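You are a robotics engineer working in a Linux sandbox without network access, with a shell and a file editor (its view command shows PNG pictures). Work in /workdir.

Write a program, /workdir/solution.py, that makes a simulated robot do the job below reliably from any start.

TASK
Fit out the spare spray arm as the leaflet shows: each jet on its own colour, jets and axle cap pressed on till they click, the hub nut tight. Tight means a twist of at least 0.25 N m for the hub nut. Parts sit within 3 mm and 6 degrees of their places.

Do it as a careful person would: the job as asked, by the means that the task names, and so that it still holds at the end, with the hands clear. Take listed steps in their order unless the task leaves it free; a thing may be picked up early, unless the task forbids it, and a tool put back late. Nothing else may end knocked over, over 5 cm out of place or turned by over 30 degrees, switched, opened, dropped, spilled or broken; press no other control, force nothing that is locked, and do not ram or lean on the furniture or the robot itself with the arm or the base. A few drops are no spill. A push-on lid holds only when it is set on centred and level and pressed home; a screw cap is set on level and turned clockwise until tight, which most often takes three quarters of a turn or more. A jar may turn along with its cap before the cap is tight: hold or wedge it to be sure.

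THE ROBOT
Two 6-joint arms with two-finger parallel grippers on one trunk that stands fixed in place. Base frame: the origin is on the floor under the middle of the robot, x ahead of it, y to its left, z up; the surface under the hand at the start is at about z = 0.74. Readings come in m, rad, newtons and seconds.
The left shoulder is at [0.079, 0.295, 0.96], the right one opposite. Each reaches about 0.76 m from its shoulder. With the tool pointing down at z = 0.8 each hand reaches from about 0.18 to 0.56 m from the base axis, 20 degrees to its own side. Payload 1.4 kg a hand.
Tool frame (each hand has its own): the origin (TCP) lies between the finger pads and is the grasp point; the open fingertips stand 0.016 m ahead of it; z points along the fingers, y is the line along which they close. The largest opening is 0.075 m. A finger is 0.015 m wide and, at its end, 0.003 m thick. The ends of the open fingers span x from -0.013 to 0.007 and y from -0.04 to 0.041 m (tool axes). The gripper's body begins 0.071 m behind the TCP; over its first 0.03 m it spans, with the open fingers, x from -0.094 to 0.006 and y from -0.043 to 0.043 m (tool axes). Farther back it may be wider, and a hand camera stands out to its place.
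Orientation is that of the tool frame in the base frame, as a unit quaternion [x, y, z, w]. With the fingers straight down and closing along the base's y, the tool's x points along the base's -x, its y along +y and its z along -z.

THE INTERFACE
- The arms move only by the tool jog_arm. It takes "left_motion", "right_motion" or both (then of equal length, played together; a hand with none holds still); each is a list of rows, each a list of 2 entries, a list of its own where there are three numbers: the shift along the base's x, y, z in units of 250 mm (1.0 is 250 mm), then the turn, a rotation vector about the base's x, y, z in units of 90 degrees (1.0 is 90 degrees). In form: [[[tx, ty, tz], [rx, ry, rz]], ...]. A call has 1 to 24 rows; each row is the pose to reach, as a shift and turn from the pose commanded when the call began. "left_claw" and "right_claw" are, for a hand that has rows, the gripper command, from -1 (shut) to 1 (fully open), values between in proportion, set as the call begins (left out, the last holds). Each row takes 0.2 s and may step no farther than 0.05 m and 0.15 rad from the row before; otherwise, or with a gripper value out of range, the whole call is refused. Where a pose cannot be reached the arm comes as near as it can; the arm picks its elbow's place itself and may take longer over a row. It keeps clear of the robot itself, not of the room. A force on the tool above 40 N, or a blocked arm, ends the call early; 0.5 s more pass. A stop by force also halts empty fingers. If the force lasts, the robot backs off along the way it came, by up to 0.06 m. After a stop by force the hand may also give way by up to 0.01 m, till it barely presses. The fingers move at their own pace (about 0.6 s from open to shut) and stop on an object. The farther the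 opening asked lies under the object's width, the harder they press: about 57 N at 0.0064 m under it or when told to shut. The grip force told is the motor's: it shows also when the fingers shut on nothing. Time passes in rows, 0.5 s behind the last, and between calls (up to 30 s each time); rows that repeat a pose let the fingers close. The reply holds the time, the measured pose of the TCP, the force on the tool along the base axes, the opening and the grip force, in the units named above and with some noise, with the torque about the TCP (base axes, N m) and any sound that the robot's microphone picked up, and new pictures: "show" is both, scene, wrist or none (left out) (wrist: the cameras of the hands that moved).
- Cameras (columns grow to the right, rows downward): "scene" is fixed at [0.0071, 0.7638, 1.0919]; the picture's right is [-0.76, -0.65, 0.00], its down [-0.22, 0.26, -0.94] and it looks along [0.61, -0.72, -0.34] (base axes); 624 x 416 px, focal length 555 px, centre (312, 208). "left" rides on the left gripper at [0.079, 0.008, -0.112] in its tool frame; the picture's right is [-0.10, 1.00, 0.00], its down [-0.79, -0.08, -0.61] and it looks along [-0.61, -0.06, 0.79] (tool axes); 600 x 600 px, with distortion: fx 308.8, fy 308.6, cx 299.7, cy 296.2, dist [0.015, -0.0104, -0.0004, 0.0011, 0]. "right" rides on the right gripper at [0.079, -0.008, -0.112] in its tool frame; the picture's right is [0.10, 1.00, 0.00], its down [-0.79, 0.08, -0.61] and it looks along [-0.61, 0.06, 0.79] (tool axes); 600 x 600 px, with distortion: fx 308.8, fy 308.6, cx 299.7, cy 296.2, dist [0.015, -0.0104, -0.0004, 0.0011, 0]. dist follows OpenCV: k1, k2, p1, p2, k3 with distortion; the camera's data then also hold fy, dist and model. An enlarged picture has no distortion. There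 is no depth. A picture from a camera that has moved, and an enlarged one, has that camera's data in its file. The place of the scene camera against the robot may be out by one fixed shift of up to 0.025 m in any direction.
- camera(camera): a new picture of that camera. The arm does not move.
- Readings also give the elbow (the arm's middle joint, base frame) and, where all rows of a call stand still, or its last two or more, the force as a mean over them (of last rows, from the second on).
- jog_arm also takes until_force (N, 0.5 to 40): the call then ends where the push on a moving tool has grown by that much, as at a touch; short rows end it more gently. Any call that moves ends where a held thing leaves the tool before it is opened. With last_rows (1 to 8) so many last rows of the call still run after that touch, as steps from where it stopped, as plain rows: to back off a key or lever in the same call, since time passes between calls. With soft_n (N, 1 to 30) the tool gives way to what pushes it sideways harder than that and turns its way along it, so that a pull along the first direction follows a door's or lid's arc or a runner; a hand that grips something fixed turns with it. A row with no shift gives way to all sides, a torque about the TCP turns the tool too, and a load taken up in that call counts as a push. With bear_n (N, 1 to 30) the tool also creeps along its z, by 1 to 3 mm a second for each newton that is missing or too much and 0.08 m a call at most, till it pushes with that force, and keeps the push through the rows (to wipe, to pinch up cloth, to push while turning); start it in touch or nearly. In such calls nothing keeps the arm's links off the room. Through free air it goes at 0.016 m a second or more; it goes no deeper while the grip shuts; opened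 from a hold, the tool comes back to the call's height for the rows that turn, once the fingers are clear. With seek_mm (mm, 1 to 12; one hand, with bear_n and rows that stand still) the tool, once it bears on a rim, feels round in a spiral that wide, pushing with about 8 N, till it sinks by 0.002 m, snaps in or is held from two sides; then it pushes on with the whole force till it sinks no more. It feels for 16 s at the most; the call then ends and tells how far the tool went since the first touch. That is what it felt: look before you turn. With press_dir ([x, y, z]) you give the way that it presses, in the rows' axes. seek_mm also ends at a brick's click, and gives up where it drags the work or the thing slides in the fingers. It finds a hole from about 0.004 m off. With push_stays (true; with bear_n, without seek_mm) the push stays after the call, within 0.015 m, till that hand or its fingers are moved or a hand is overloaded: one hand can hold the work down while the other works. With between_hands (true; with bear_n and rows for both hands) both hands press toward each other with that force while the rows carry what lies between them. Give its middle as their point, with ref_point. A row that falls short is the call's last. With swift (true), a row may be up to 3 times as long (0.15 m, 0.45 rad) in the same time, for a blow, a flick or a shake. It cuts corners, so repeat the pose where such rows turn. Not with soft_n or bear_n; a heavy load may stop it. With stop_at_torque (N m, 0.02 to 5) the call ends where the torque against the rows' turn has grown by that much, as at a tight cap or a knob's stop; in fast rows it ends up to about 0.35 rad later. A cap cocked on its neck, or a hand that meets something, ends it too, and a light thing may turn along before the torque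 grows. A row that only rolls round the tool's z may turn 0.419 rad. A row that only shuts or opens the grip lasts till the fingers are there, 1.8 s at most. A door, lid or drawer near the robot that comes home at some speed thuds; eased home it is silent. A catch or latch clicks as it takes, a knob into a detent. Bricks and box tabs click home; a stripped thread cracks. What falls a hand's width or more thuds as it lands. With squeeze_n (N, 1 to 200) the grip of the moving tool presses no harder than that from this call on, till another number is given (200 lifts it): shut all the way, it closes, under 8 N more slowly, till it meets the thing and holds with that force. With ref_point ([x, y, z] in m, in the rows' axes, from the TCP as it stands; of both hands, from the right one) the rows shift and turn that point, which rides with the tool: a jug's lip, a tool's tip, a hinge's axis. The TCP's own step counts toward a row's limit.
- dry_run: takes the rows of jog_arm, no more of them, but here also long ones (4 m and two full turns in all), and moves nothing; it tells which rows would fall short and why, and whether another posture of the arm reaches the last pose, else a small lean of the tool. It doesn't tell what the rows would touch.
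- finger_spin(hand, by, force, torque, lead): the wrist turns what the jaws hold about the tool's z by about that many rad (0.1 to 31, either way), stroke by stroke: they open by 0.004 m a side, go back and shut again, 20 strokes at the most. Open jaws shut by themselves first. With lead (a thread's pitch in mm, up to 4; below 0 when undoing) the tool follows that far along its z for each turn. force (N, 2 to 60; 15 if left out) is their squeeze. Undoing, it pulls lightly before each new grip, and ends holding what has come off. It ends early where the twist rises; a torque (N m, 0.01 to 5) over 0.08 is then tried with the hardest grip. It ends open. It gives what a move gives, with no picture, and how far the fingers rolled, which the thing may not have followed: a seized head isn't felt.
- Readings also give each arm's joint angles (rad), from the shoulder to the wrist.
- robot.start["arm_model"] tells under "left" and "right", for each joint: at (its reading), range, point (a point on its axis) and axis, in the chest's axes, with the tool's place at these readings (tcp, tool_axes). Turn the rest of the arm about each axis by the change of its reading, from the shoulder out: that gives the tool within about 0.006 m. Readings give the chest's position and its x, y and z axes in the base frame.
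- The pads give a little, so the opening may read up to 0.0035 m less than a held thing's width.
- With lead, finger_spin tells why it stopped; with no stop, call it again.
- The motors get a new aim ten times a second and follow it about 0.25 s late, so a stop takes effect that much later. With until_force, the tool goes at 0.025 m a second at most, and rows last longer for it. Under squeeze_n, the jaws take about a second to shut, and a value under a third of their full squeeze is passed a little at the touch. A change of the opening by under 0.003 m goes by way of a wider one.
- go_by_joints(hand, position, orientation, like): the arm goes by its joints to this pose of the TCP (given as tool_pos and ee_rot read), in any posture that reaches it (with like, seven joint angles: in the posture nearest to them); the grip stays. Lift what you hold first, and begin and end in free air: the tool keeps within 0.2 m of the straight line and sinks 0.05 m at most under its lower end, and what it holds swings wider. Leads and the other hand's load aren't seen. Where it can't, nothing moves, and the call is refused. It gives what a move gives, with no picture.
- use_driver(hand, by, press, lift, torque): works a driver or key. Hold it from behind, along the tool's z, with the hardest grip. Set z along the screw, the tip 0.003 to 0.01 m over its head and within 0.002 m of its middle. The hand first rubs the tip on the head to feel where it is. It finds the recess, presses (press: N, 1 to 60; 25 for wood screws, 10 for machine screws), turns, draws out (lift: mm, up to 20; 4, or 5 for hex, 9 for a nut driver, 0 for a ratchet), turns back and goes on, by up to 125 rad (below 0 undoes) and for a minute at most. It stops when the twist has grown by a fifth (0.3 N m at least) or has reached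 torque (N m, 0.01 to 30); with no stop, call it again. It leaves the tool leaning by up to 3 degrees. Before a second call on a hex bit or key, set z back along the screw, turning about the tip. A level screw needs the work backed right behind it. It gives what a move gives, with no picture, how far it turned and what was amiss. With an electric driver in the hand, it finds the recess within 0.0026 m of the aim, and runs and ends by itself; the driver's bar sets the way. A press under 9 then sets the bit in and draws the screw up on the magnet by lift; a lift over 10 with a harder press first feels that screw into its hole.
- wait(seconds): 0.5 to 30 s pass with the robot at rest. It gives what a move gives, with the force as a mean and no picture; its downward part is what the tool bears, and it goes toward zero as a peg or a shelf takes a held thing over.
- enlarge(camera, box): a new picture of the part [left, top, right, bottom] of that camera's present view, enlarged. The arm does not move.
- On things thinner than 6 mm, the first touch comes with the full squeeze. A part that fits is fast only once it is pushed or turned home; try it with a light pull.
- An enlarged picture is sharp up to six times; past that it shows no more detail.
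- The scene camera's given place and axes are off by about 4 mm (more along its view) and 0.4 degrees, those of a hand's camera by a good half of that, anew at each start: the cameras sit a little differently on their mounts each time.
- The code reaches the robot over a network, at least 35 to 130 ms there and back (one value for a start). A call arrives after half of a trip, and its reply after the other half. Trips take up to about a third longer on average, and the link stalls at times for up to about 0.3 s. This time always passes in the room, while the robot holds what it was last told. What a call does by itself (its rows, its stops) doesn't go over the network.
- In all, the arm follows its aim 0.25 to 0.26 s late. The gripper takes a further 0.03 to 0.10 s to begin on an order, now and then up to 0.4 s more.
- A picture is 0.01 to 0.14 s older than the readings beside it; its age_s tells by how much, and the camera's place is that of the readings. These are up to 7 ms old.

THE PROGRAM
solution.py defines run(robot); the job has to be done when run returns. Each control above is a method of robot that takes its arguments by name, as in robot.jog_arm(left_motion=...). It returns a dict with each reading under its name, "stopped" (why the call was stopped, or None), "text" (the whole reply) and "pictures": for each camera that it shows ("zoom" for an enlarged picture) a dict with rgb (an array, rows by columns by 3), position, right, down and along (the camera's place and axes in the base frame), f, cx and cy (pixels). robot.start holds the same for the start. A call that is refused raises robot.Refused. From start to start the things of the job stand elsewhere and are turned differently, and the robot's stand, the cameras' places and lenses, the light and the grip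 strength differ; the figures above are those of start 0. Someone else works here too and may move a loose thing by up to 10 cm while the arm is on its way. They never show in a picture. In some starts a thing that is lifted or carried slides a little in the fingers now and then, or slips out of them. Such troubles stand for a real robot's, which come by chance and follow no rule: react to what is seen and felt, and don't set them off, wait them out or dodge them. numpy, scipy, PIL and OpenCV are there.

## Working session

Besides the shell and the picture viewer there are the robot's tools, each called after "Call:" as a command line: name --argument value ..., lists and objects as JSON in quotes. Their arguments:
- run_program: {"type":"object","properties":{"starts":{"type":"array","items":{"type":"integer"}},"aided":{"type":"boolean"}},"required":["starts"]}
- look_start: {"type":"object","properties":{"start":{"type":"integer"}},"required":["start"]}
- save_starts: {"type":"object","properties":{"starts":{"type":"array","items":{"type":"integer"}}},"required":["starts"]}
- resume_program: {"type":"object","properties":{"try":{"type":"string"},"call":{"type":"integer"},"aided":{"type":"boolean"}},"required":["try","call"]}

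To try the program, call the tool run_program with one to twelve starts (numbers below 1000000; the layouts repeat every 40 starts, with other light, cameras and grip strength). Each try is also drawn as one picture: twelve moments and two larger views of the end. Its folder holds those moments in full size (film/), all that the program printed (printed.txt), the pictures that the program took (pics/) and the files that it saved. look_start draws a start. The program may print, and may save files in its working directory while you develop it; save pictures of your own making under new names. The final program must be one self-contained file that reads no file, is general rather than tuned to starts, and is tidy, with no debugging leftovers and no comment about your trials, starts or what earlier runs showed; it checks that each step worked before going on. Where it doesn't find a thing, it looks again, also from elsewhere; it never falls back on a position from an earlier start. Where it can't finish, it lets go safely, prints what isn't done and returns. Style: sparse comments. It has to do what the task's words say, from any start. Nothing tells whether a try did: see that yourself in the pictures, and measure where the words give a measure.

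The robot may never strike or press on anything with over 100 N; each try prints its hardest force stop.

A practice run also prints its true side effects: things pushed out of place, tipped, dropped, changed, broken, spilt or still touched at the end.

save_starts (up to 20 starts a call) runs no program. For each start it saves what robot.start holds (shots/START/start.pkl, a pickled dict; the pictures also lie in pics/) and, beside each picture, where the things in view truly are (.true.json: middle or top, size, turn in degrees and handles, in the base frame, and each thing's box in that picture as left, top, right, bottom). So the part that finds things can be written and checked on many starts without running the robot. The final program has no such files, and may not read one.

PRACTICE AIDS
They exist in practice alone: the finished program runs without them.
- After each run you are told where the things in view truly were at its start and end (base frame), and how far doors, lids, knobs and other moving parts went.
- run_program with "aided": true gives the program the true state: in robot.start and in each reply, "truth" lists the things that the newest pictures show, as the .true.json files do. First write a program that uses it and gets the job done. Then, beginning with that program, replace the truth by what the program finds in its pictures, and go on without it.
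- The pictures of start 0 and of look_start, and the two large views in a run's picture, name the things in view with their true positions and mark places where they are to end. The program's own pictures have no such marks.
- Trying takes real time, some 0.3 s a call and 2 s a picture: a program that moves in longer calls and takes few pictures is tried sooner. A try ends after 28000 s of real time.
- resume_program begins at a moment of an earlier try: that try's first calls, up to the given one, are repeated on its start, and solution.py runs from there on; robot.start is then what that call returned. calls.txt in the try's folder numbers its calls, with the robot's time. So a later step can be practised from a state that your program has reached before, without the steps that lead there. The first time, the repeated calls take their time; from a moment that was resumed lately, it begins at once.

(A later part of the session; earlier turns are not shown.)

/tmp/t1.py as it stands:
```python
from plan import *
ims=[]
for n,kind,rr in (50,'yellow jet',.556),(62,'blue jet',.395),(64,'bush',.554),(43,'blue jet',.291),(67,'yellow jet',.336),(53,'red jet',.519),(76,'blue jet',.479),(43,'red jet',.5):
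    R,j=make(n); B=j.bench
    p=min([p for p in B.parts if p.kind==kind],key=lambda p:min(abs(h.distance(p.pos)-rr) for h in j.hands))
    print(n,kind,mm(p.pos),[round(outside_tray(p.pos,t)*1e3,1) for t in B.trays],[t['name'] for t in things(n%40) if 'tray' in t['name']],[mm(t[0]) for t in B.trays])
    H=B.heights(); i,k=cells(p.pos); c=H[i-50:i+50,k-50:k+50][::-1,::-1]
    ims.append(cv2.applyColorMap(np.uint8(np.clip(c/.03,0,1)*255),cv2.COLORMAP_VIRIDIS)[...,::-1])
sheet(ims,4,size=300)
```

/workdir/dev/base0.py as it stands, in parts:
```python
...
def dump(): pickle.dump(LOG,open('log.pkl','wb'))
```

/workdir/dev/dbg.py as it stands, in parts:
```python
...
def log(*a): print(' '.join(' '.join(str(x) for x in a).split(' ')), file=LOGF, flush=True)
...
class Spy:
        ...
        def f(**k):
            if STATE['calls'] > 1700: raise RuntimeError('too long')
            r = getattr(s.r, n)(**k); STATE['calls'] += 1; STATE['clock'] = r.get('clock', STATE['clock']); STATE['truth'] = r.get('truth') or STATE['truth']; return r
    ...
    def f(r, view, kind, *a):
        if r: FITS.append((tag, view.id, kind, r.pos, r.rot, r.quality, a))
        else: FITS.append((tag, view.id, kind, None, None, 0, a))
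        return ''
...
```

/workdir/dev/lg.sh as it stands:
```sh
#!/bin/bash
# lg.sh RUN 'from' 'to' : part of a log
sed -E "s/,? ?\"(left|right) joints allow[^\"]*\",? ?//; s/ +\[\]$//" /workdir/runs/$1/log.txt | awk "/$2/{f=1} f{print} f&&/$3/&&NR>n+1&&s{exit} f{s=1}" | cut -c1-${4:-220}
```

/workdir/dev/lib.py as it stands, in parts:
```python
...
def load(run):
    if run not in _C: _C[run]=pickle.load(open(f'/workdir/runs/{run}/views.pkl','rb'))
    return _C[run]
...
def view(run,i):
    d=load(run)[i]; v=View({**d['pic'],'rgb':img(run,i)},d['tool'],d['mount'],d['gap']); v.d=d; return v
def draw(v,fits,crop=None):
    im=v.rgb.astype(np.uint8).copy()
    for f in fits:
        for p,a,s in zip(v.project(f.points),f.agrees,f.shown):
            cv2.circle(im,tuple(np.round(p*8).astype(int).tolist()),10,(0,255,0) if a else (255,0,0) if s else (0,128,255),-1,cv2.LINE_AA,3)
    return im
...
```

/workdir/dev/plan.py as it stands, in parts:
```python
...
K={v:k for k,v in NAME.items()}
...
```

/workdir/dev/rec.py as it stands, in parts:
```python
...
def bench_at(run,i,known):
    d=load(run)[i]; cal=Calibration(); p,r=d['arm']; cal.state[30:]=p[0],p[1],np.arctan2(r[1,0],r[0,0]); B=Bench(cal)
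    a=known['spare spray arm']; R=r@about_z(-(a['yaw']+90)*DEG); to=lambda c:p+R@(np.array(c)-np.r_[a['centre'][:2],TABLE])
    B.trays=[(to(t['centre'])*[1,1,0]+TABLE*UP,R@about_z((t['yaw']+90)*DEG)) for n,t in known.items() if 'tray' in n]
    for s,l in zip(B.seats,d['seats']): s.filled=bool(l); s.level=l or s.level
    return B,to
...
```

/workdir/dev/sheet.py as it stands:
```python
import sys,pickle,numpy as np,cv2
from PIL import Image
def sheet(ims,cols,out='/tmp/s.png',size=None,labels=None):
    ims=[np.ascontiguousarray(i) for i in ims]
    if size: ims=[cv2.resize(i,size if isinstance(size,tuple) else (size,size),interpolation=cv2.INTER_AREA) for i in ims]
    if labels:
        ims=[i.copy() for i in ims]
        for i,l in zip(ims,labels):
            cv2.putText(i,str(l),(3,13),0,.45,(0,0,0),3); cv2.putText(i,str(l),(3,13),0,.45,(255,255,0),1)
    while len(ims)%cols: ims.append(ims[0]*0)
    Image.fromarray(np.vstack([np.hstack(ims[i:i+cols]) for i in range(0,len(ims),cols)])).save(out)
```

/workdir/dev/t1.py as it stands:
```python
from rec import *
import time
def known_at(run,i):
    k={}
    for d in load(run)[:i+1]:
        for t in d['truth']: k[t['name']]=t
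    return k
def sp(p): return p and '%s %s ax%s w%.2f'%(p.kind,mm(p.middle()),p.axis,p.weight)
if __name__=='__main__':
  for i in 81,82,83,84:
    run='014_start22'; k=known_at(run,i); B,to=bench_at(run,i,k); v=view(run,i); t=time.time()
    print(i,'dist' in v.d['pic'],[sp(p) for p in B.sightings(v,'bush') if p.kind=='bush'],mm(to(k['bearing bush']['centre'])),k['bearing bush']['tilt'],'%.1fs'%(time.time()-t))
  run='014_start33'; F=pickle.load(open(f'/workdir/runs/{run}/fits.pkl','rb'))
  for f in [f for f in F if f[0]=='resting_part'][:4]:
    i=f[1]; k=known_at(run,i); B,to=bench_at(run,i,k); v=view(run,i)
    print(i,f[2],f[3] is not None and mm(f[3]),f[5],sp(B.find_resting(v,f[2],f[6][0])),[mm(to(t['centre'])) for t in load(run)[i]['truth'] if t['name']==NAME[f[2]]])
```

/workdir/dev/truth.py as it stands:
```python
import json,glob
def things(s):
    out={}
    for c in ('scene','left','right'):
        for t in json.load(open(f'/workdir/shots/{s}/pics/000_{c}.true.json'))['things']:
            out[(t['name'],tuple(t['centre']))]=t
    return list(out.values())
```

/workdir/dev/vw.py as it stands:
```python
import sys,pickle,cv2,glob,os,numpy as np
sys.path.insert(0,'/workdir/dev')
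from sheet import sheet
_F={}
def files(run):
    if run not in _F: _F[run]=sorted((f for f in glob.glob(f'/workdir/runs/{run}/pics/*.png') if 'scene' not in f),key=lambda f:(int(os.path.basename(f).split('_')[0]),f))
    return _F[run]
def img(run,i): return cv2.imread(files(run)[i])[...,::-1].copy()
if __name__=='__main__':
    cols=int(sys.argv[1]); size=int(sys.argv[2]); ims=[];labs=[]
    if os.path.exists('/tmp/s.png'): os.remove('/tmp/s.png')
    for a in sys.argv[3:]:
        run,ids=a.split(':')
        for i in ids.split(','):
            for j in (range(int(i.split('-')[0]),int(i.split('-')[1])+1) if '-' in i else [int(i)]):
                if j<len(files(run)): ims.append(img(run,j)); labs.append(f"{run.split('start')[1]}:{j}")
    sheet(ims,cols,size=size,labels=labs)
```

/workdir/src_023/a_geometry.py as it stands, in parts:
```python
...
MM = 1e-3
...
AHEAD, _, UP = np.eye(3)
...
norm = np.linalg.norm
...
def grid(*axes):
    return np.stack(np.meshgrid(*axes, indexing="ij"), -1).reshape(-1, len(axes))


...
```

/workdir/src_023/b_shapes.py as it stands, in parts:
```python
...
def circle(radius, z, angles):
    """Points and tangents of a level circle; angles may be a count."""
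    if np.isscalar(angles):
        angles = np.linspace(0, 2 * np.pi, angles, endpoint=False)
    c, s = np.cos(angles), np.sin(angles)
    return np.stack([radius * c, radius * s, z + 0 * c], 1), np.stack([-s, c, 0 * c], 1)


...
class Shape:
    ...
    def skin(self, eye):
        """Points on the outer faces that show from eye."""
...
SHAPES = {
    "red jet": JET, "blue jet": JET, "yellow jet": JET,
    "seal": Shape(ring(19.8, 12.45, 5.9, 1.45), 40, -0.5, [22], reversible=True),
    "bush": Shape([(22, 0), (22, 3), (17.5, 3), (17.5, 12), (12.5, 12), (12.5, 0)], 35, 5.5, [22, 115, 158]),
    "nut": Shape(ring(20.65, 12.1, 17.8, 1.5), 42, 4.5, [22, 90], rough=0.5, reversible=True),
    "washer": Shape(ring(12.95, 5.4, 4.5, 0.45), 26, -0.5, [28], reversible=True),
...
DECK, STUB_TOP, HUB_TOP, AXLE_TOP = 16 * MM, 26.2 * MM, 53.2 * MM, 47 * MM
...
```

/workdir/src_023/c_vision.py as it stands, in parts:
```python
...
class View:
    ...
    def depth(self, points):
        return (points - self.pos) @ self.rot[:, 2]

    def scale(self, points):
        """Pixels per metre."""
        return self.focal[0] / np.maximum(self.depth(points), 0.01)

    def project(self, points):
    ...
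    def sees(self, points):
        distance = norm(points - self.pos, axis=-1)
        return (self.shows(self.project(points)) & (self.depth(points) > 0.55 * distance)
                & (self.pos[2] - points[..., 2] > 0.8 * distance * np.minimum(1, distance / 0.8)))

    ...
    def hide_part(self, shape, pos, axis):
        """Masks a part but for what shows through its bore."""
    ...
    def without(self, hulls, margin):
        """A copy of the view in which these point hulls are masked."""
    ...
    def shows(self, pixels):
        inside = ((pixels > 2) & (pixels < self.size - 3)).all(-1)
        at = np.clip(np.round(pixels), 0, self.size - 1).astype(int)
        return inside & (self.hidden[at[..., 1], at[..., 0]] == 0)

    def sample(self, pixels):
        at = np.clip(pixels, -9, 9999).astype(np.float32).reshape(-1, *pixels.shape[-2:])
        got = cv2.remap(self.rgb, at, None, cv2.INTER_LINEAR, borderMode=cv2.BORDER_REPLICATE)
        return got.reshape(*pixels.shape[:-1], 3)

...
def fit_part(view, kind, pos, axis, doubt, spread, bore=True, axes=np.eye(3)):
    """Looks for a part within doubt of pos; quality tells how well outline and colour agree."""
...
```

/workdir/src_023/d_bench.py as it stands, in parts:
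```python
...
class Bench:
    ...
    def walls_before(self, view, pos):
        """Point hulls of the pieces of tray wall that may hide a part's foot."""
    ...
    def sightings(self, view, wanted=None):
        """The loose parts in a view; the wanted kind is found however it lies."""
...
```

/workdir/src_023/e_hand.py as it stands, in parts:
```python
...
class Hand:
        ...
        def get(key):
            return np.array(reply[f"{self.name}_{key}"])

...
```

```bash
cd /workdir; sed -n 511,520p runs/023_start11/log.txt | cut -c1-170; echo; grep -n ">fill" runs/023_start36/log.txt | tail -1; dev/lg.sh 023_start36 '>fill seat.blue jet -97' 'sight_arm' 170 | head -12; echo; sed -n 911,960p runs/023_start24/log.txt | grep -v " n1 " | cut -c1-170; echo; sed -n 740,760p runs/023_start38/log.txt | cut -c1-170
```

```text
>fill seat[bush 0] t507 c422
 plan_pick bush(298.6,258.4,743.7) w0.90 seat[bush 0] = [L (y-81 l20 s0.0 r0) None] 
! r 512.9 n21 (279.8,-518.0,959.9) (-45.2,0.8) lag(0.7,1.1,0.2) (-0.5,-0.6,-0.2) F(0.7,1.3,-2.0) M(-0.02,0.00,0.00) gap(49.4)   ['stops so far: 6, the hardest at 40 N']
! l 518.2 n23 (299.0,263.2,826.3) (-80.7,19.9) lag(0.8,1.9,-0.0) (0.2,-0.2,0.4) F(0.2,-0.4,2.1) M(0.04,0.04,0.03) gap(74.8)   ['stops so far: 6, the hardest at 40 N']
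 resting_part v90 bush (344.2,159.5,744.0) [0.744] = None 
 resting_part v90 bush (258.2,263.5,744.0) [0.744] = None 
 resting_part v90 bush (298.2,249.5,744.0) [0.744] = fit(297.5,252.9,745.3)(-0.00,0.00,1.00) s0.87 n185 q0.62 
 resting_part v90 bush (340.2,249.5,744.0) [0.744] = None 
! l 523.1 n4 (299.3,255.8,793.3) (-81.0,20.2) lag(2.2,0.0,0.1) (-0.2,-0.2,0.1) F(0.1,1.6,2.2) M(0.02,0.05,-0.02) gap(57.0)   ['stops so far: 6, the hardest at 40 N']
 resting_part v91 bush (297.5,252.9,749.7) [0.744] = None 

222:>fill seat[blue jet -97] t256 c187
>fill seat[blue jet -97] t256 c187
	 r 258.4 n6 (339.3,-183.7,895.2) (20.7,6.2) lag(-0.6,0.1,-0.9) (-0.2,-0.2,-0.4) F(-0.2,0.3,-1.9) M(-0.03,-0.06,-0.04) gap(75.0)   
 sight_arm v50 = [(375.3,-90.8,740.1) R(-0.0,-0.0,0.2)] 

>fill seat[cap -150] t1115 c721
 plan_pick cap(713.5,-380.5,739.2) w0.91 seat[cap -150] = [R (y3 l45 s0.0 r0) 0.785] 
	 r 1120.8 n24 (705.9,-381.3,818.5) (3.2,44.6) lag(-0.9,-0.4,0.0) (-0.6,0.4,0.2) F(-13.2,2.3,2.2) M(-0.05,0.03,-0.08) gap(54.6)   
 resting_part v160 cap (703.0,-320.5,740.0) [0.740] = None 
	 r 1122.8 n4 (707.4,-383.3,791.8) (3.6,44.5) lag(-0.5,-0.7,0.1) (-0.7,0.5,0.7) F(-9.4,1.6,1.7) M(0.02,0.01,-0.06) gap(34.7)   
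 resting_part v161 cap (714.5,-382.2,746.7) [0.740] = fit(715.3,-382.1,737.3)(0.00,-0.00,1.00) s0.98 n111 q0.99 
 plan_pick cap(715.3,-382.1,737.3) w1.00 seat[cap -150] [R (y3 l45 s0.0 r0)] = [R (y3 l45 s0.0 r0) 0.785] 
 >pick R cap(715.3,-382.1,737.3) w1.00 (y3 l45 s0.0 r0) t1123 c725
	 r 1124.9 n5 (709.2,-382.4,763.1) (3.7,45.0) lag(0.6,0.0,1.5) (-0.8,-0.0,0.9) F(4.0,-0.6,0.5) M(0.01,0.08,0.01) gap(34.7)   
	 r 1128.6 n3 (708.1,-382.3,772.6) (3.6,44.7) lag(0.1,0.3,-2.9) (-0.7,0.2,0.8) F(11.2,-2.0,-3.9) M(-0.02,0.00,0.00) gap(20.7)   
 >set_down R R 0.785 t1129 c730
	 r 1139.5 n47 (374.6,-101.8,770.2) (43.5,44.5) lag(0.1,-2.9,-1.0) (-0.8,0.0,0.7) F(0.3,1.0,3.5) M(-0.07,0.12,-0.02) gap(20.7)   
	 r 1148.2 n4 (378.9,-97.3,785.6) (43.7,45.1) lag(-0.3,-1.1,-1.2) (-0.5,-0.6,0.9) F(0.2,0.2,-4.4) M(0.02,-0.08,-0.01) gap(30.8)   
 plan_pick cap(388.0,-90.1,740.0) w1.00 seat[cap -150] = [R (y23 l5 s0.0 r0) None] 
	 r 1151.2 n10 (386.6,-91.1,820.0) (24.1,5.3) lag(-0.4,-0.7,0.0) (-0.0,-0.3,1.5) F(-4.9,-2.2,-0.2) M(-0.02,-0.02,0.05) gap(54.7)   
 resting_part v162 cap (383.1,-94.3,740.0) [0.740] = fit(390.7,-89.6,750.1)(-0.87,-0.50,0.01) s0.61 n69 q0.65 
 resting_part v162 cap (491.1,-58.3,740.0) [0.740] = None 
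 resting_part v162 cap (487.1,-78.3,740.0) [0.740] = None 
 resting_part v162 cap (477.1,-238.3,740.0) [0.740] = None 
	 r 1153.9 n4 (384.0,-94.0,793.4) (22.5,4.7) lag(0.8,-0.2,1.0) (-0.0,0.4,-0.2) F(-0.6,0.1,2.8) M(0.01,0.05,0.04) gap(34.7)   
 resting_part v163 cap (384.2,-93.3,747.5) [0.740] = None 
 >free_hands  t1154 c746
	 r 1156.7 n7 (382.0,-90.8,894.5) (31.6,5.4) lag(1.4,-1.4,-2.3) (-0.3,0.6,-1.0) F(1.0,-0.1,-1.6) M(-0.01,0.00,0.00) gap(74.6)   
 sight_arm v164 = [(519.0,-103.9,739.7) R(-0.0,0.1,-5.3)] 
 resting_part v164 cap (383.8,-92.0,740.0) [0.740] = None 
 resting_part v164 cap (489.8,-76.0,740.0) [0.740] = None 
 resting_part v164 cap (495.8,-34.0,740.0) [0.740] = None 
 resting_part v164 cap (277.8,-100.0,740.0) [0.740] = None 
 plan_pick cap(456.8,424.9,740.8) w0.45 seat[cap -150] = [L (y7 l5 s0.0 r0) 0.087] 
	 r 1162.5 n20 (280.3,-518.8,957.4) (-45.7,-0.6) lag(1.1,0.4,-2.5) (0.4,0.3,-0.7) F(3.1,-3.2,-0.5) M(-0.01,0.00,-0.03) gap(74.6)   
	 l 1165.6 n12 (456.2,425.1,825.0) (7.7,5.1) lag(0.4,0.4,4.3) (0.1,-0.1,0.2) F(0.8,-0.8,2.0) M(-0.03,0.05,0.02) gap(54.6)   
	 l 1167.4 n5 (456.6,425.3,797.0) (7.3,5.1) lag(0.9,0.5,4.6) (0.2,-0.1,-0.1) F(0.4,-0.4,3.3) M(-0.01,0.05,0.02) gap(35.5)   
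 resting_part v166 cap (456.8,424.9,748.3) [0.740] = None 
 >free_hands  t1167 c753
	 l 1171.1 n7 (458.0,418.4,899.1) (16.9,6.1) lag(1.9,-0.1,1.0) (0.0,-0.1,-0.6) F(-1.9,-0.4,-2.0) M(0.01,-0.04,-0.02) gap(74.5)   
 sight_arm v167 = None 
	 l 1173.1 n5 (489.8,389.4,901.2) (12.3,6.5) lag(1.6,-0.3,3.2) (0.2,-0.5,-0.3) F(-7.3,-0.9,-2.0) M(-0.04,-0.08,0.03) gap(74.5)   

>fill seat[cap -150] t824 c592
	 r 828.2 n15 (414.9,-48.2,899.7) (34.0,6.4) lag(0.3,0.4,2.1) (0.2,-0.3,-0.2) F(5.7,3.7,0.6) M(-0.07,-0.01,-0.06) gap(74.9)   
 sight_arm v128 = [(453.3,49.1,740.3) R(0.1,0.0,-1.6)] 
 resting_part v128 cap (386.2,322.9,744.0) [0.744] = None 
 resting_part v128 cap (334.2,292.9,740.0) [0.740] = None 
 resting_part v128 cap (358.2,292.9,740.0) [0.740] = None 
 resting_part v128 cap (378.2,292.9,740.0) [0.740] = None 
	 r 834.6 n24 (279.1,-517.7,962.6) (-44.9,0.4) lag(-0.1,1.5,2.5) (-0.2,-0.4,0.1) F(-3.0,3.5,-2.4) M(-0.08,-0.05,-0.03) gap(74.9)   
	 l 839.3 n19 (414.2,140.7,899.3) (-23.2,5.6) lag(-2.2,-2.3,0.6) (-0.2,0.5,-0.6) F(-5.9,2.2,-1.2) M(-0.01,0.01,0.04) gap(74.9)   
 sight_arm v129 = [(454.0,47.3,739.9) R(-0.1,0.0,-1.7)] 
 resting_part v129 cap (441.4,243.8,740.0) [0.740] = None 
	 l 844.4 n19 (278.8,518.7,960.5) (44.5,-0.3) lag(-0.4,-0.5,0.5) (-0.3,0.2,-0.5) F(2.7,3.8,-0.2) M(0.01,-0.05,0.00) gap(74.9)   
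	 r 849.8 n24 (492.5,-96.4,945.9) (24.4,29.9) lag(-1.1,0.6,3.5) (-0.0,0.1,0.3) F(-3.0,-2.2,0.7) M(0.01,0.11,0.02) gap(74.9)   
 sight_arm v130 = [(454.1,47.3,739.4) R(-0.1,0.0,-1.7)] 
 resting_part v130 cap (696.3,-213.6,740.0) [0.740] = None 
	 r 855.8 n24 (280.5,-516.8,961.5) (-45.2,0.4) lag(1.2,2.3,1.4) (-0.1,-0.4,-0.2) F(4.0,-4.3,1.3) M(-0.01,-0.01,-0.03) gap(74.9)   
	 l 861.0 n23 (536.9,157.9,928.6) (-15.9,21.8) lag(-2.9,-2.6,1.3) (-0.2,0.3,-0.6) F(-6.9,2.0,0.0) M(-0.03,0.00,-0.04) gap(74.9)   
 sight_arm v131 = None 
 resting_part v131 cap (817.9,160.1,740.0) [0.740] = None 
 resting_part v131 cap (647.9,172.1,740.0) [0.740] = None 
 resting_part v131 cap (647.9,152.1,740.0) [0.740] = None 
```

```bash
cd /workdir; dev/lg.sh 023_start36 '>fill seat.blue jet -97' 'NOTHING' 170 | grep -E "resting|plan_pick" | head -8; grep -E "resting_part v[0-9]+ cap \(3[3-5].\..,-2[5-7]" runs/023_start38/log.txt | cut -c1-170 | head; python3 dev/vw.py 3 500 023_start11:90,91 023_start24:162,163,164 023_start36:50
```

```text
 resting_part v60 blue jet (172.5,2.4,740.0) [0.740] = fit(179.5,-1.9,752.1)(-0.76,-0.42,-0.50) s0.58 n39 q0.63 
 plan_pick blue jet(177.8,-5.6,740.2) w0.25 seat[blue jet -97] = [R (y8 l-5 s2.5 r0) None] 
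 resting_part v67 blue jet (177.8,-5.6,748.2) [0.740] = None 
 resting_part v74 blue jet (614.9,41.5,740.0) [0.740] = None 
 plan_pick blue jet(177.3,-7.7,740.9) w0.26 seat[blue jet -97] = [R (y8 l-5 s5.0 r0) None] 
 resting_part v86 blue jet (177.3,-7.7,748.9) [0.740] = None 
 resting_part v89 blue jet (182.2,4.5,740.0) [0.740] = fit(177.8,-4.3,740.7)(0.00,0.00,1.00) s0.98 n104 q0.99 
 resting_part v90 blue jet (179.1,-11.5,740.0) [0.740] = fit(176.7,-5.0,741.0)(0.00,-0.00,1.00) s0.95 n130 q0.96 
 resting_part v133 cap (344.1,-267.7,744.0) [0.744] = fit(347.6,-271.3,739.9)(-0.00,-0.00,1.00) s0.96 n110 q0.74 
 resting_part v134 cap (346.5,-269.8,744.0) [0.744] = None 
 resting_part v135 cap (346.8,-270.1,750.1) [0.744] = fit(346.5,-261.1,756.1)(-0.50,-0.86,-0.05) s0.62 n50 q0.66 
 resting_part v136 cap (342.7,-267.6,755.8) [0.744] = fit(353.5,-273.3,752.9)(-0.89,0.46,-0.00) s0.62 n50 q0.61 
 resting_part v137 cap (346.9,-269.8,752.9) [0.744] = fit(346.9,-269.3,743.7)(-0.00,0.00,1.00) s0.97 n114 q0.90 
 resting_part v138 cap (345.7,-269.6,744.0) [0.744] = fit(343.5,-275.2,754.6)(-0.02,1.00,0.03) s0.56 n62 q0.61 
 resting_part v139 cap (343.4,-267.7,751.2) [0.744] = fit(339.8,-272.8,754.7)(0.46,0.89,0.02) s0.60 n64 q0.64 
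 resting_part v140 cap (343.2,-266.2,754.9) [0.744] = fit(337.3,-267.4,754.9)(0.86,-0.51,0.02) s0.67 n72 q0.67 
 resting_part v141 cap (343.7,-271.3,755.1) [0.744] = fit(343.2,-274.8,754.6)(0.04,1.00,-0.03) s0.58 n62 q0.61 
 resting_part v142 cap (343.6,-260.8,744.0) [0.744] = fit(341.3,-277.3,743.8)(-0.00,0.00,1.00) s0.90 n103 q0.93 
```

View /tmp/s.png

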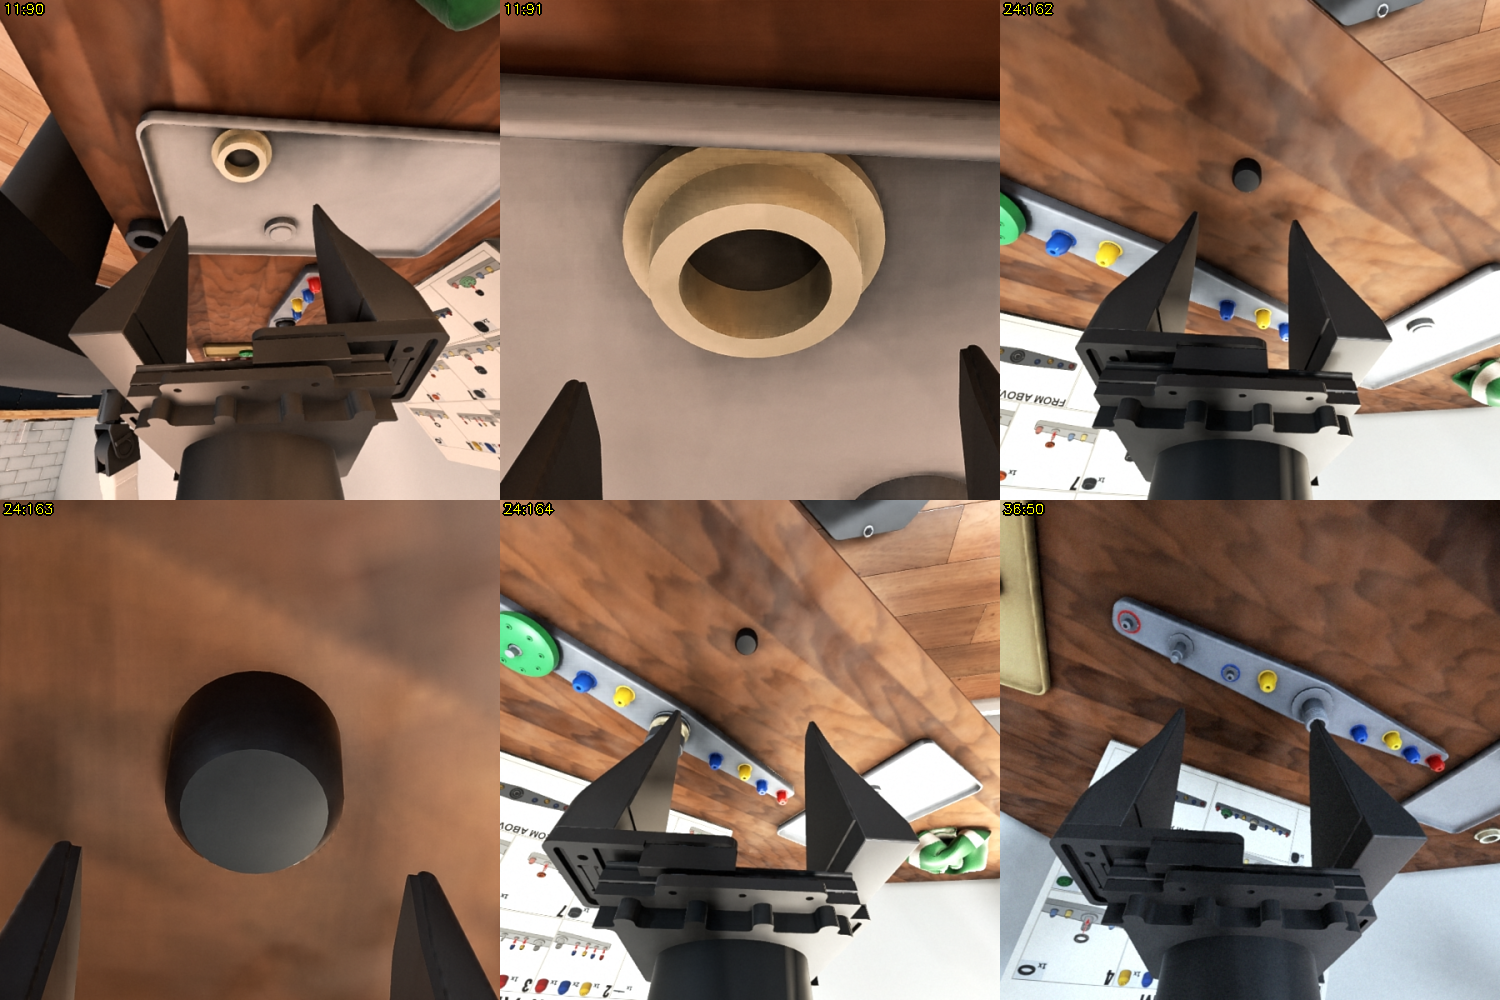

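```bash
cd /workdir/dev; cat > col.py <<'EOF'
# colour statistics of parts in the runs' views -> /tmp/col.pkl
from t1 import *
def one(run):
    V=load(run); known={}; out=[]; cnt=collections.Counter()
    for i,d in enumerate(V):
        for t in d['truth']: known[t['name']]=t
        if i<7 or 9<i<15 or i>260 or 'spare spray arm' not in known: continue
        B,to=bench_at(run,i,known); v=view(run,i); wide='dist' in d['pic']; base=dict(run=run,i=i,hand=d['hand'],wide=wide,mean=v.rgb.mean((0,1)),pc=np.percentile(v.rgb.mean(-1),[50,90,99]))
        if d['load']:
            k,p,a=d['load']; v0=v.without([],0); P,R=v.tool; v.hide_part(SHAPES[k],P+R@p,R@a)
        if wide:
            pos,rot=d['arm']; b=grid([-.01,.01],[-.175,-.125,-.08,-.035,.04,.05,.095,.135,.175],[DECK])@rot.T+pos; px=v.project(b)[v.sees(b)]
            if len(px)>7: out.append(dict(base,kind='arm',rgb=v.sample(px)))
        for t in d['truth']:
            if t['name'] in K and t['tilt']<5 and t['centre'][2]<.759:
                k=K[t['name']]; sh=SHAPES[k]; c=to(t['centre']); foot=c-UP*sh.height/2
                if cnt[k,d['hand'],wide]>7 or v.scale(c)<800 or not v.shows(v.project(c+circle(sh.radius+.003,0,12)[0])).all() or v.depth(c)<.05: continue
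                w=v.without(B.walls_before(v,foot),MM); f=fit_part(w,k,foot,UP,.004,[.005]*3+[.02,.02,.003],k not in('seal','washer'))
                if f.support<.7: continue
                cnt[k,d['hand'],wide]+=1; px=v.project(sh.skin((v.pos-f.pos)@f.rot)@f.rot.T+f.pos); ar=v.project(f.pos+circle(sh.radius+.016,0,24)[0])
                out.append(dict(base,kind=k,rgb=v.sample(px)[w.shows(px)],around=v.sample(ar)[v.shows(ar)],sup=f.support,col=f.colour,dis=f.distinct,tray=t['centre'][2]-sh.height/2>.742,px=v.project(c),scale=v.scale(c)))
    return out
if __name__=='__main__':
    runs=[r.split('/')[-1] for a in sys.argv[1].split(',') for r in sorted(glob.glob(f'/workdir/runs/{a}_*'))]
    cv2.setNumThreads(1); pickle.dump(sum(multiprocessing.Pool(2).map(one,runs,1),[]),open('/tmp/col.pkl','wb'))
EOF
ls -d ../runs/01[23]_*; export OMP_NUM_THREADS=1 OPENBLAS_NUM_THREADS=1; time python3 col.py 014,023; python3 - <<'EOF'
import pickle,numpy as np,collections
np.set_printoptions(precision=2,suppress=True,linewidth=200)
O=pickle.load(open('/tmp/col.pkl','rb'))
def ryl(c): l=np.log(np.asarray(c)+8); return np.stack([l[...,0]-l[...,1],l[...,1]-l[...,2],l.max(-1)],-1)
for w in True,False: print('wide',w,'mean',np.percentile([o['mean'].mean() for o in O if o['wide']==w],[0,5,50,95,100]))
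for k in sorted({o['kind'] for o in O}):
  for w in True,False:
    S=[o for o in O if o['kind']==k and o['wide']==w]
    if not S: continue
    X=np.array([np.median(ryl(o['rgb']),0) for o in S]); print('%-10s'%k,'W' if w else 'Z',len(S),*np.percentile(X,[0,5,50,95,100],axis=0).T, '' if k=='arm' else 'col %s dis %s'%(np.percentile([o['col'] for o in S],[0,5,20]),np.percentile([o['dis'] for o in S],[0,5,20])))
EOF
```

```text
../runs/012_start30
../runs/012_start7
../runs/012_start8
../runs/013_start8
wide True mean [ 56.3   74.98  97.87 130.98 155.8 ]
wide False mean [ 24.78  41.51  74.8  139.55 178.42]
arm        W 958 [-0.46 -0.08 -0.03  0.04  0.5 ] [-0.14 -0.1  -0.04  0.03  0.39] [3.73 4.81 5.13 5.37 5.54] 
blue jet   W 185 [-0.77 -0.68 -0.46 -0.18 -0.08] [-1.04 -0.94 -0.76 -0.53 -0.42] [3.85 4.13 4.69 5.07 5.23] col [0.81 1.   1.  ] dis [1. 1. 1.]
blue jet   Z 92 [-0.94 -0.83 -0.59 -0.34 -0.16] [-1.01 -0.98 -0.78 -0.64 -0.55] [3.98 4.19 4.72 5.15 5.31] col [0.92 1.   1.  ] dis [1. 1. 1.]
bush       W 117 [-0.02  0.    0.06  0.18  0.21] [0.03 0.07 0.14 0.24 0.28] [4.85 5.04 5.38 5.56 5.57] col [0.56 0.85 1.  ] dis [0.82 0.97 1.  ]
bush       Z 24 [-0.02 -0.01  0.05  0.19  0.2 ] [0.06 0.08 0.13 0.29 0.29] [5.16 5.18 5.31 5.51 5.57] col [0.48 0.48 0.83] dis [0.89 0.99 1.  ]
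cap        W 127 [-0.07 -0.03  0.07  0.19  0.22] [-0.12 -0.09  0.03  0.23  0.36] [2.81 3.12 3.71 4.22 4.35] col [0.28 0.67 0.88] dis [1. 1. 1.]
cap        Z 31 [0.   0.03 0.14 0.24 0.25] [-0.04 -0.03  0.08  0.38  0.42] [2.81 2.81 3.48 3.96 4.17] col [0.46 0.5  0.6 ] dis [1. 1. 1.]
disc       W 65 [-1.02 -1.   -0.92 -0.67 -0.6 ] [0.3  0.45 0.54 0.62 0.63] [4.63 4.69 5.04 5.32 5.52] col [1. 1. 1.] dis [1. 1. 1.]
disc       Z 18 [-1.   -0.99 -0.88 -0.81 -0.81] [0.49 0.5  0.57 0.62 0.62] [4.48 4.6  4.8  5.06 5.18] col [1. 1. 1.] dis [1. 1. 1.]
nut        W 109 [-0.1  -0.04  0.02  0.15  0.17] [-0.15 -0.12 -0.04  0.06  0.08] [3.53 3.76 4.29 4.87 5.03] col [0.59 0.91 1.  ] dis [1. 1. 1.]
nut        Z 15 [-0.11 -0.09 -0.01  0.06  0.06] [-0.12 -0.12 -0.05  0.03  0.04] [3.83 3.86 4.32 4.72 4.77] col [1. 1. 1.] dis [1. 1. 1.]
red jet    W 148 [0.45 0.93 1.51 1.81 1.91] [0.   0.08 0.19 0.29 0.38] [4.17 4.48 4.83 5.17 5.48] col [0.28 1.   1.  ] dis [1. 1. 1.]
red jet    Z 53 [1.24 1.28 1.84 1.96 2.04] [-0.    0.09  0.26  0.35  0.39] [4.19 4.53 4.95 5.21 5.38] col [1. 1. 1.] dis [0.96 1.   1.  ]
seal       W 72 [-0.04 -0.03  0.06  0.15  0.22] [-0.1  -0.06  0.01  0.12  0.15] [2.99 3.2  3.71 4.12 4.46] col [0.39 0.84 1.  ] dis [1. 1. 1.]
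seal       Z 22 [-0.04 -0.03  0.05  0.09  0.09] [-0.08 -0.03  0.04  0.1   0.13] [2.83 2.96 3.58 4.09 4.12] col [1. 1. 1.] dis [1. 1. 1.]
washer     W 158 [0.18 0.24 0.49 0.73 0.84] [0.46 0.57 0.87 1.03 1.06] [5.2  5.35 5.49 5.57 5.57] col [0.32 0.52 1.  ] dis [1. 1. 1.]
washer     Z 16 [0.54 0.59 0.68 0.81 0.83] [0.95 0.96 1.03 1.09 1.1 ] [5.27 5.28 5.42 5.51 5.55] col [1. 1. 1.] dis [1. 1. 1.]
yellow jet W 101 [0.08 0.16 0.23 0.33 0.34] [0.93 1.06 1.3  1.6  1.72] [4.52 4.75 5.14 5.36 5.44] col [1. 1. 1.] dis [1. 1. 1.]
yellow jet Z 51 [0.11 0.14 0.25 0.31 0.33] [0.88 1.12 1.52 1.83 1.88] [4.64 4.85 5.17 5.36 5.43] col [1. 1. 1.] dis [1. 1. 1.]
real	0m56.617s
user	1m45.493s
sys	0m1.592s
```

```bash
cd /workdir/dev; cat > t2.py <<'EOF'
from t1 import *
def ryl(c): l=np.log(np.asarray(c)+8); return np.stack([l[...,0]-l[...,1],l[...,1]-l[...,2],l.max(-1)],-1)
ims=[]
for run,i,k,m in ('023_start11',91,'bush',(297.5,252.9,744)),('023_start11',90,'bush',(297.5,252.9,744)),('023_start24',163,'cap',(384.2,-93.3,740)),('023_start24',162,'cap',(384.2,-93.3,740)),('023_start38',135,'cap',(346.8,-270,744)),('023_start38',134,'cap',(346.8,-270,744)),('023_start38',139,'cap',(343.4,-268,744)),('023_start36',67,'blue jet',(177.8,-5.6,740)):
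    B,to=bench_at(run,i,known_at(run,i)); v=view(run,i); m=np.array(m)*MM; w=v.without(B.walls_before(v,m),MM)
    f=fit_part(w,k,m,UP,.012,[.005]*3+[.02,.02,.003]); sh=SHAPES[k]; px=v.project(sh.skin((v.pos-f.pos)@f.rot)@f.rot.T+f.pos); c=v.sample(px)
    print(run,i,'s%.2f c%.2f d%.2f'%(f.support,f.colour,f.distinct),np.percentile(ryl(c),[10,50,90],axis=0).T.ravel(),c[::len(c)//3].ravel())
    h=int(v.scale(m)*.035); ims.append(cv2.getRectSubPix(draw(v,[f]),(2*h,2*h),tuple(map(float,v.project(m+.005*UP)))))
sheet(ims,4,size=330)
O=pickle.load(open('/tmp/col.pkl','rb'))
for run in sorted({o['run'] for o in O if o['run'][:3]=='023'}):
    print(run[9:],*[ '%s %s'%(h[0]+k[:3],np.median([np.median(ryl(o['rgb']),0) for o in O if o['run']==run and o['hand']==h and o['kind']==k] or [[0]],0)) for h,k in(('left','arm'),('left','bush'),('left','nut'),('right','arm'),('right','cap'))])
EOF
python3 t2.py
```

```text
023_start11 91 s0.88 c0.57 d1.00 [0.17 0.19 0.28 0.22 0.29 0.4  4.83 5.21 5.41] [114.75  87.62  60.88 129.44  93.94  57.88 134.57 109.28  79.15]
023_start11 90 s0.91 c0.68 d1.00 [0.14 0.2  0.27 0.18 0.27 0.4  4.87 5.33 5.57] [101.88  75.59  49.1  163.2  124.39  85.45 163.36 130.38  92.56]
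023_start24 163 s0.97 c0.50 d1.00 [-0.    0.25  0.41  0.01  0.08  0.29  3.24  3.93  4.53] [73.44 48.22 35.5  20.22 12.    8.79 81.28 49.56 32.94]
023_start24 162 s0.96 c0.65 d1.00 [ 0.    0.21  0.46 -0.01  0.07  0.3   2.81  3.8   4.39] [62.53 42.51 32.42 11.34  4.34  2.64 62.32 42.34 31.22]
023_start38 135 s0.95 c0.60 d1.00 [ 0.01  0.19  0.29 -0.05  0.37  0.51  3.17  3.5   4.45] [76.27 58.2  34.97 25.76 18.74  7.03 77.08 64.56 45.87]
023_start38 134 s0.89 c0.58 d1.00 [ 0.    0.2   0.31 -0.02  0.28  0.54  2.92  3.49  4.31] [64.71 49.98 30.79 13.09  6.34  0.37 62.32 49.87 31.31 22.88 22.75 22.62]
023_start38 139 s0.98 c0.60 d1.00 [ 0.01  0.2   0.29 -0.05  0.32  0.54  3.19  3.44  4.32] [71.24 55.61 34.61 22.05 15.6   6.21 77.48 62.66 36.52]
023_start36 67 s0.51 c0.00 d1.00 [-0.07 -0.04  0.   -0.14 -0.09 -0.06  3.7   3.78  3.88] [28.56 31.48 34.66 31.62 32.16 35.53 29.39 29.51 34.1  35.14 38.13 43.07]
10 larm [-0.02 -0.06  5.33] lbus [0.04 0.09 5.46] lnut [-0.05 -0.12  4.43] rarm [-0.04 -0.08  5.08] rcap [ 0.15 -0.01  3.58]
11 larm [0.11 0.04 5.13] lbus [0.19 0.27 5.31] lnut [0.16 0.07 4.24] rarm [-0.04 -0.05  5.14] rcap [0.1  0.   3.51]
19 larm [-0.01 -0.08  4.98] lbus [0.07 0.14 5.28] lnut [ 0.03 -0.09  4.38] rarm [-0.04 -0.09  5.02] rcap [ 0.09 -0.02  3.23]
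22 larm [-0.04 -0.04  5.22] lbus [0.04 0.15 5.39] lnut [0.] rarm [-0.02 -0.03  4.97] rcap [0.07 0.   3.45]
24 larm [-0.03 -0.04  5.28] lbus [0.02 0.13 5.33] lnut [0.06 0.02 4.89] rarm [-0.03 -0.03  5.37] rcap [0.13 0.05 4.01]
25 larm [-0.01 -0.03  5.19] lbus [0.08 0.2  5.26] lnut [ 0.09 -0.03  4.27] rarm [-0.03 -0.05  4.96] rcap [0.06 0.   2.97]
3 larm [-0.03 -0.04  5.15] lbus [0.03 0.13 5.5 ] lnut [-0.   -0.03  4.1 ] rarm [-0.02 -0.03  4.91] rcap [0.16 0.16 3.75]
33 larm [-0.02 -0.07  5.07] lbus [0.07 0.17 5.06] lnut [ 0.09 -0.06  4.13] rarm [-0.03 -0.08  4.98] rcap [ 0.03 -0.05  3.31]
36 larm [ 0.   -0.07  5.16] lbus [0.08 0.15 5.33] lnut [ 0.05 -0.07  4.  ] rarm [-0.09 -0.12  5.14] rcap [-0.02 -0.09  3.5 ]
37 larm [-0.04 -0.04  5.2 ] lbus [0.03 0.06 5.44] lnut [ 0.01 -0.03  4.16] rarm [-0.11 -0.08  5.28] rcap [-0.01 -0.03  2.96]
38 larm [-0.05 -0.06  5.2 ] lbus [0.01 0.06 5.42] lnut [-0.   -0.05  4.49] rarm [-0.   -0.02  5.07] rcap [0.2  0.31 3.54]
9 larm [-0.06 -0.06  5.31] lbus [0.] lnut [ 0.01 -0.05  4.56] rarm [-0.05 -0.03  5.14] rcap [0.1  0.16 3.98]
```

View /tmp/s.png

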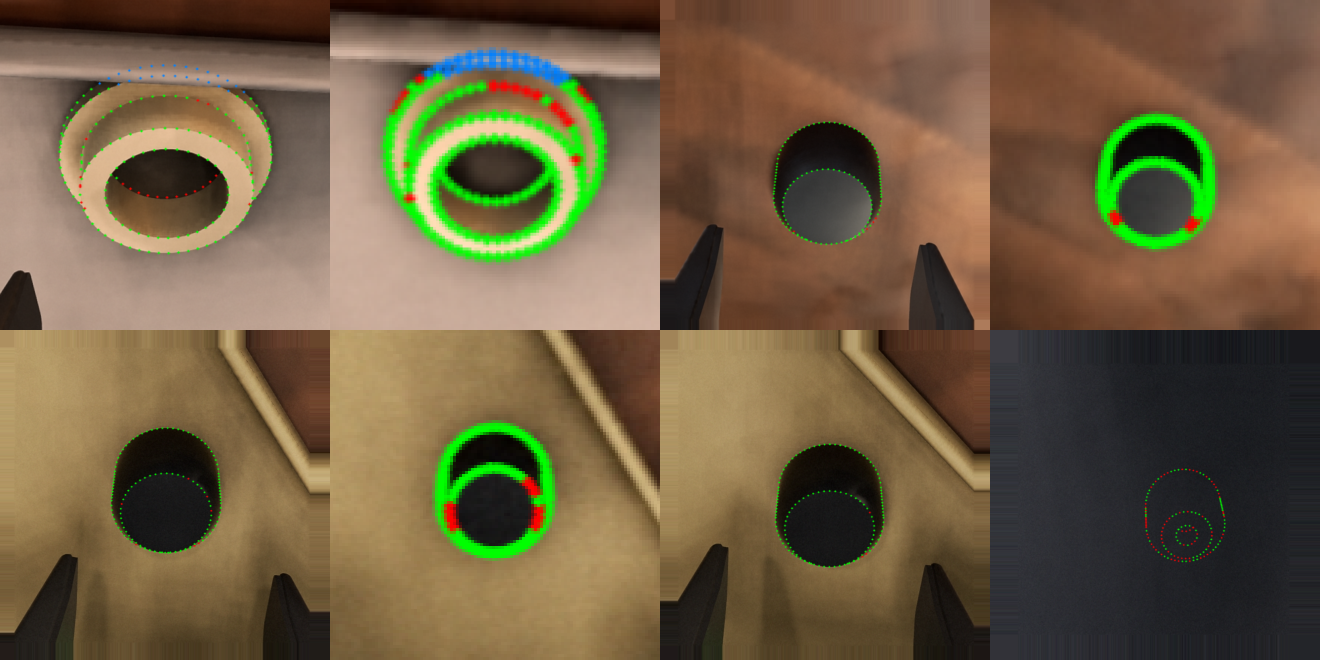

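```bash
cd /workdir/dev; cat > tr.py <<'EOF'
# tr.py RUN name : how things of that name truly moved
from lib import *
seen=[]
for i,d in enumerate(load(sys.argv[1])):
    for t in d['truth']:
        if sys.argv[2] in t['name'] and not any(norm(np.subtract(t['centre'],c))<.003 for c in seen): seen.append(t['centre']); print('v%d t%d'%(i,d['clock']),t['name'],t['centre'],t.get('tilt'),t.get('yaw'))
EOF
python3 tr.py 023_start36 "blue spray"; cat > t2.py <<'EOF'
from t1 import *
run='023_start36'
for i,d in enumerate(load(run)[:75]):
    if i<10 or 'dist' not in d['pic']: continue
    v=view(run,i); c=np.array([.499,-.502,.752])
    if v.sees(c): 
        B,to=bench_at(run,i,known_at(run,i)); print(i,d['clock'],int(v.scale(c)),v.project(c),[sp(p) for p in B.sightings(v,'blue jet') if p.kind=='blue jet'],[t['centre'] for t in d['truth'] if 'blue' in t['name'] and t['centre'][1]<-.3])
EOF
python3 t2.py
```

```text
v2 t13 blue spray jet [0.56, 0.159, 0.748] 0 134.0
v2 t13 blue spray jet [0.177, -0.006, 0.748] 0 119.0
v2 t13 blue spray jet [0.494, -0.503, 0.752] 0 58.0
v28 t144 blue spray jet [0.376, 0.064, 0.786] 0 93.0
v30 t156 blue spray jet [0.376, 0.063, 0.766] 0 93.0
v40 t213 blue spray jet [0.379, -0.021, 0.787] 0 97.0
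v42 t226 blue spray jet [0.38, -0.02, 0.766] 0 97.0
38 199.6 1579 [300.88 212.3 ] ['blue jet [ 500.2 -502.1  752.3] ax[0. 0. 1.] w0.98'] [[0.494, -0.503, 0.752]]
55 309.2 843 [228.51 316.93] [] []
57 323.7 1260 [143.58 136.32] [] []
61 353.7 1071 [470.26 237.57] [] []
63 364.2 1354 [373.97  88.73] [] []
```

```bash
cd /workdir; python3 dev/vw.py 3 500 023_start36:38,39,63; dev/lg.sh 023_start36 '>fill seat.blue jet 72' 'sight_arm' 190 | head -22
```

```text
>fill seat[blue jet 72] t189 c126
 plan_pick blue jet(499.3,-502.4,744.0) w0.92 seat[blue jet 72] = [R (y-18 l10 s-7.5 r0) None] 
	 l 195.9 n26 (279.7,519.2,958.6) (45.1,0.1) lag(0.5,-0.0,-1.4) (0.3,0.1,0.1) F(1.1,0.7,-0.2) M(0.01,0.00,0.00) gap(24.9)   
	 r 199.6 n15 (490.0,-499.4,825.5) (-17.9,9.9) lag(-0.5,0.2,1.7) (-0.2,0.2,-0.2) F(1.9,-0.9,1.6) M(0.04,0.05,-0.01) gap(49.0)   
	 r 201.4 n4 (491.0,-499.5,794.6) (-17.8,9.9) lag(-0.5,-0.2,1.8) (-0.3,0.2,-0.1) F(0.1,0.5,2.4) M(-0.02,0.04,-0.01) gap(29.0)   
 resting_part v39 blue jet (500.2,-502.1,752.0) [0.744] = fit(499.7,-501.6,744.8)(-0.00,0.00,1.00) s0.98 n134 q0.98 
 plan_pick blue jet(499.7,-501.6,744.8) w1.00 seat[blue jet 72] [R (y-18 l10 s-7.5 r0)] = [R (y-17 l10 s-7.5 r0) None] 
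 >pick R blue jet(499.7,-501.6,744.8) w1.00 (y-17 l10 s-7.5 r0) t201 c132
	 r 203.5 n5 (490.2,-499.0,770.9) (-17.4,9.9) lag(-0.7,-0.1,1.3) (-0.2,0.2,-0.2) F(2.5,-1.6,1.1) M(0.03,0.07,-0.04) gap(29.0)   
	 r 204.3 n1 (490.8,-498.7,767.2) (-17.4,9.8) lag(-0.6,0.1,0.6) (-0.2,0.3,-0.2) F(-8.7,4.0,1.3) M(0.00,0.04,-0.02) gap(29.0)   
	 r 205.1 n1 (491.6,-498.4,766.3) (-17.3,9.9) lag(0.1,0.5,2.4) (-0.2,0.2,-0.1) F(-0.7,-0.2,2.2) M(0.03,0.06,-0.02) gap(29.0)   
	 r 205.9 n1 (491.0,-498.6,764.1) (-17.3,9.9) lag(-0.2,0.6,1.9) (-0.2,0.2,-0.1) F(-0.5,0.4,1.0) M(0.05,0.04,-0.01) gap(29.0)   
	 r 206.9 n1 (490.6,-499.5,763.5) (-17.5,10.0) lag(-0.6,-0.3,1.3) (-0.3,0.1,-0.3) F(3.9,-0.8,1.7) M(-0.06,0.05,0.00) gap(14.7)   
	 r 208.1 n3 (490.4,-499.4,779.3) (-17.5,10.0) lag(-0.7,-0.2,-2.9) (-0.3,0.1,-0.3) F(1.5,-0.6,-3.4) M(-0.03,-0.05,-0.02) gap(14.7)   
	 r 213.5 n23 (371.5,-21.3,798.4) (21.5,9.9) lag(-0.8,0.5,0.9) (0.1,0.0,0.2) F(-2.8,-3.1,1.4) M(0.03,0.08,0.02) gap(14.7)   
  held_part v40 blue jet (380.0,-17.9,779.1) (0.9,-1.1,1000.0) = fit(380.2,-17.8,779.7)(-0.00,-0.00,1.00) s1.00 n79 q0.91 
 measure_load R = None blue jet(-6.0,0.0,20.1)(-0.17,-0.00,-0.99) w1.00
 sight_arm v41 = [(375.4,-89.6,740.2) R(0.1,-0.1,0.3)] 
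```

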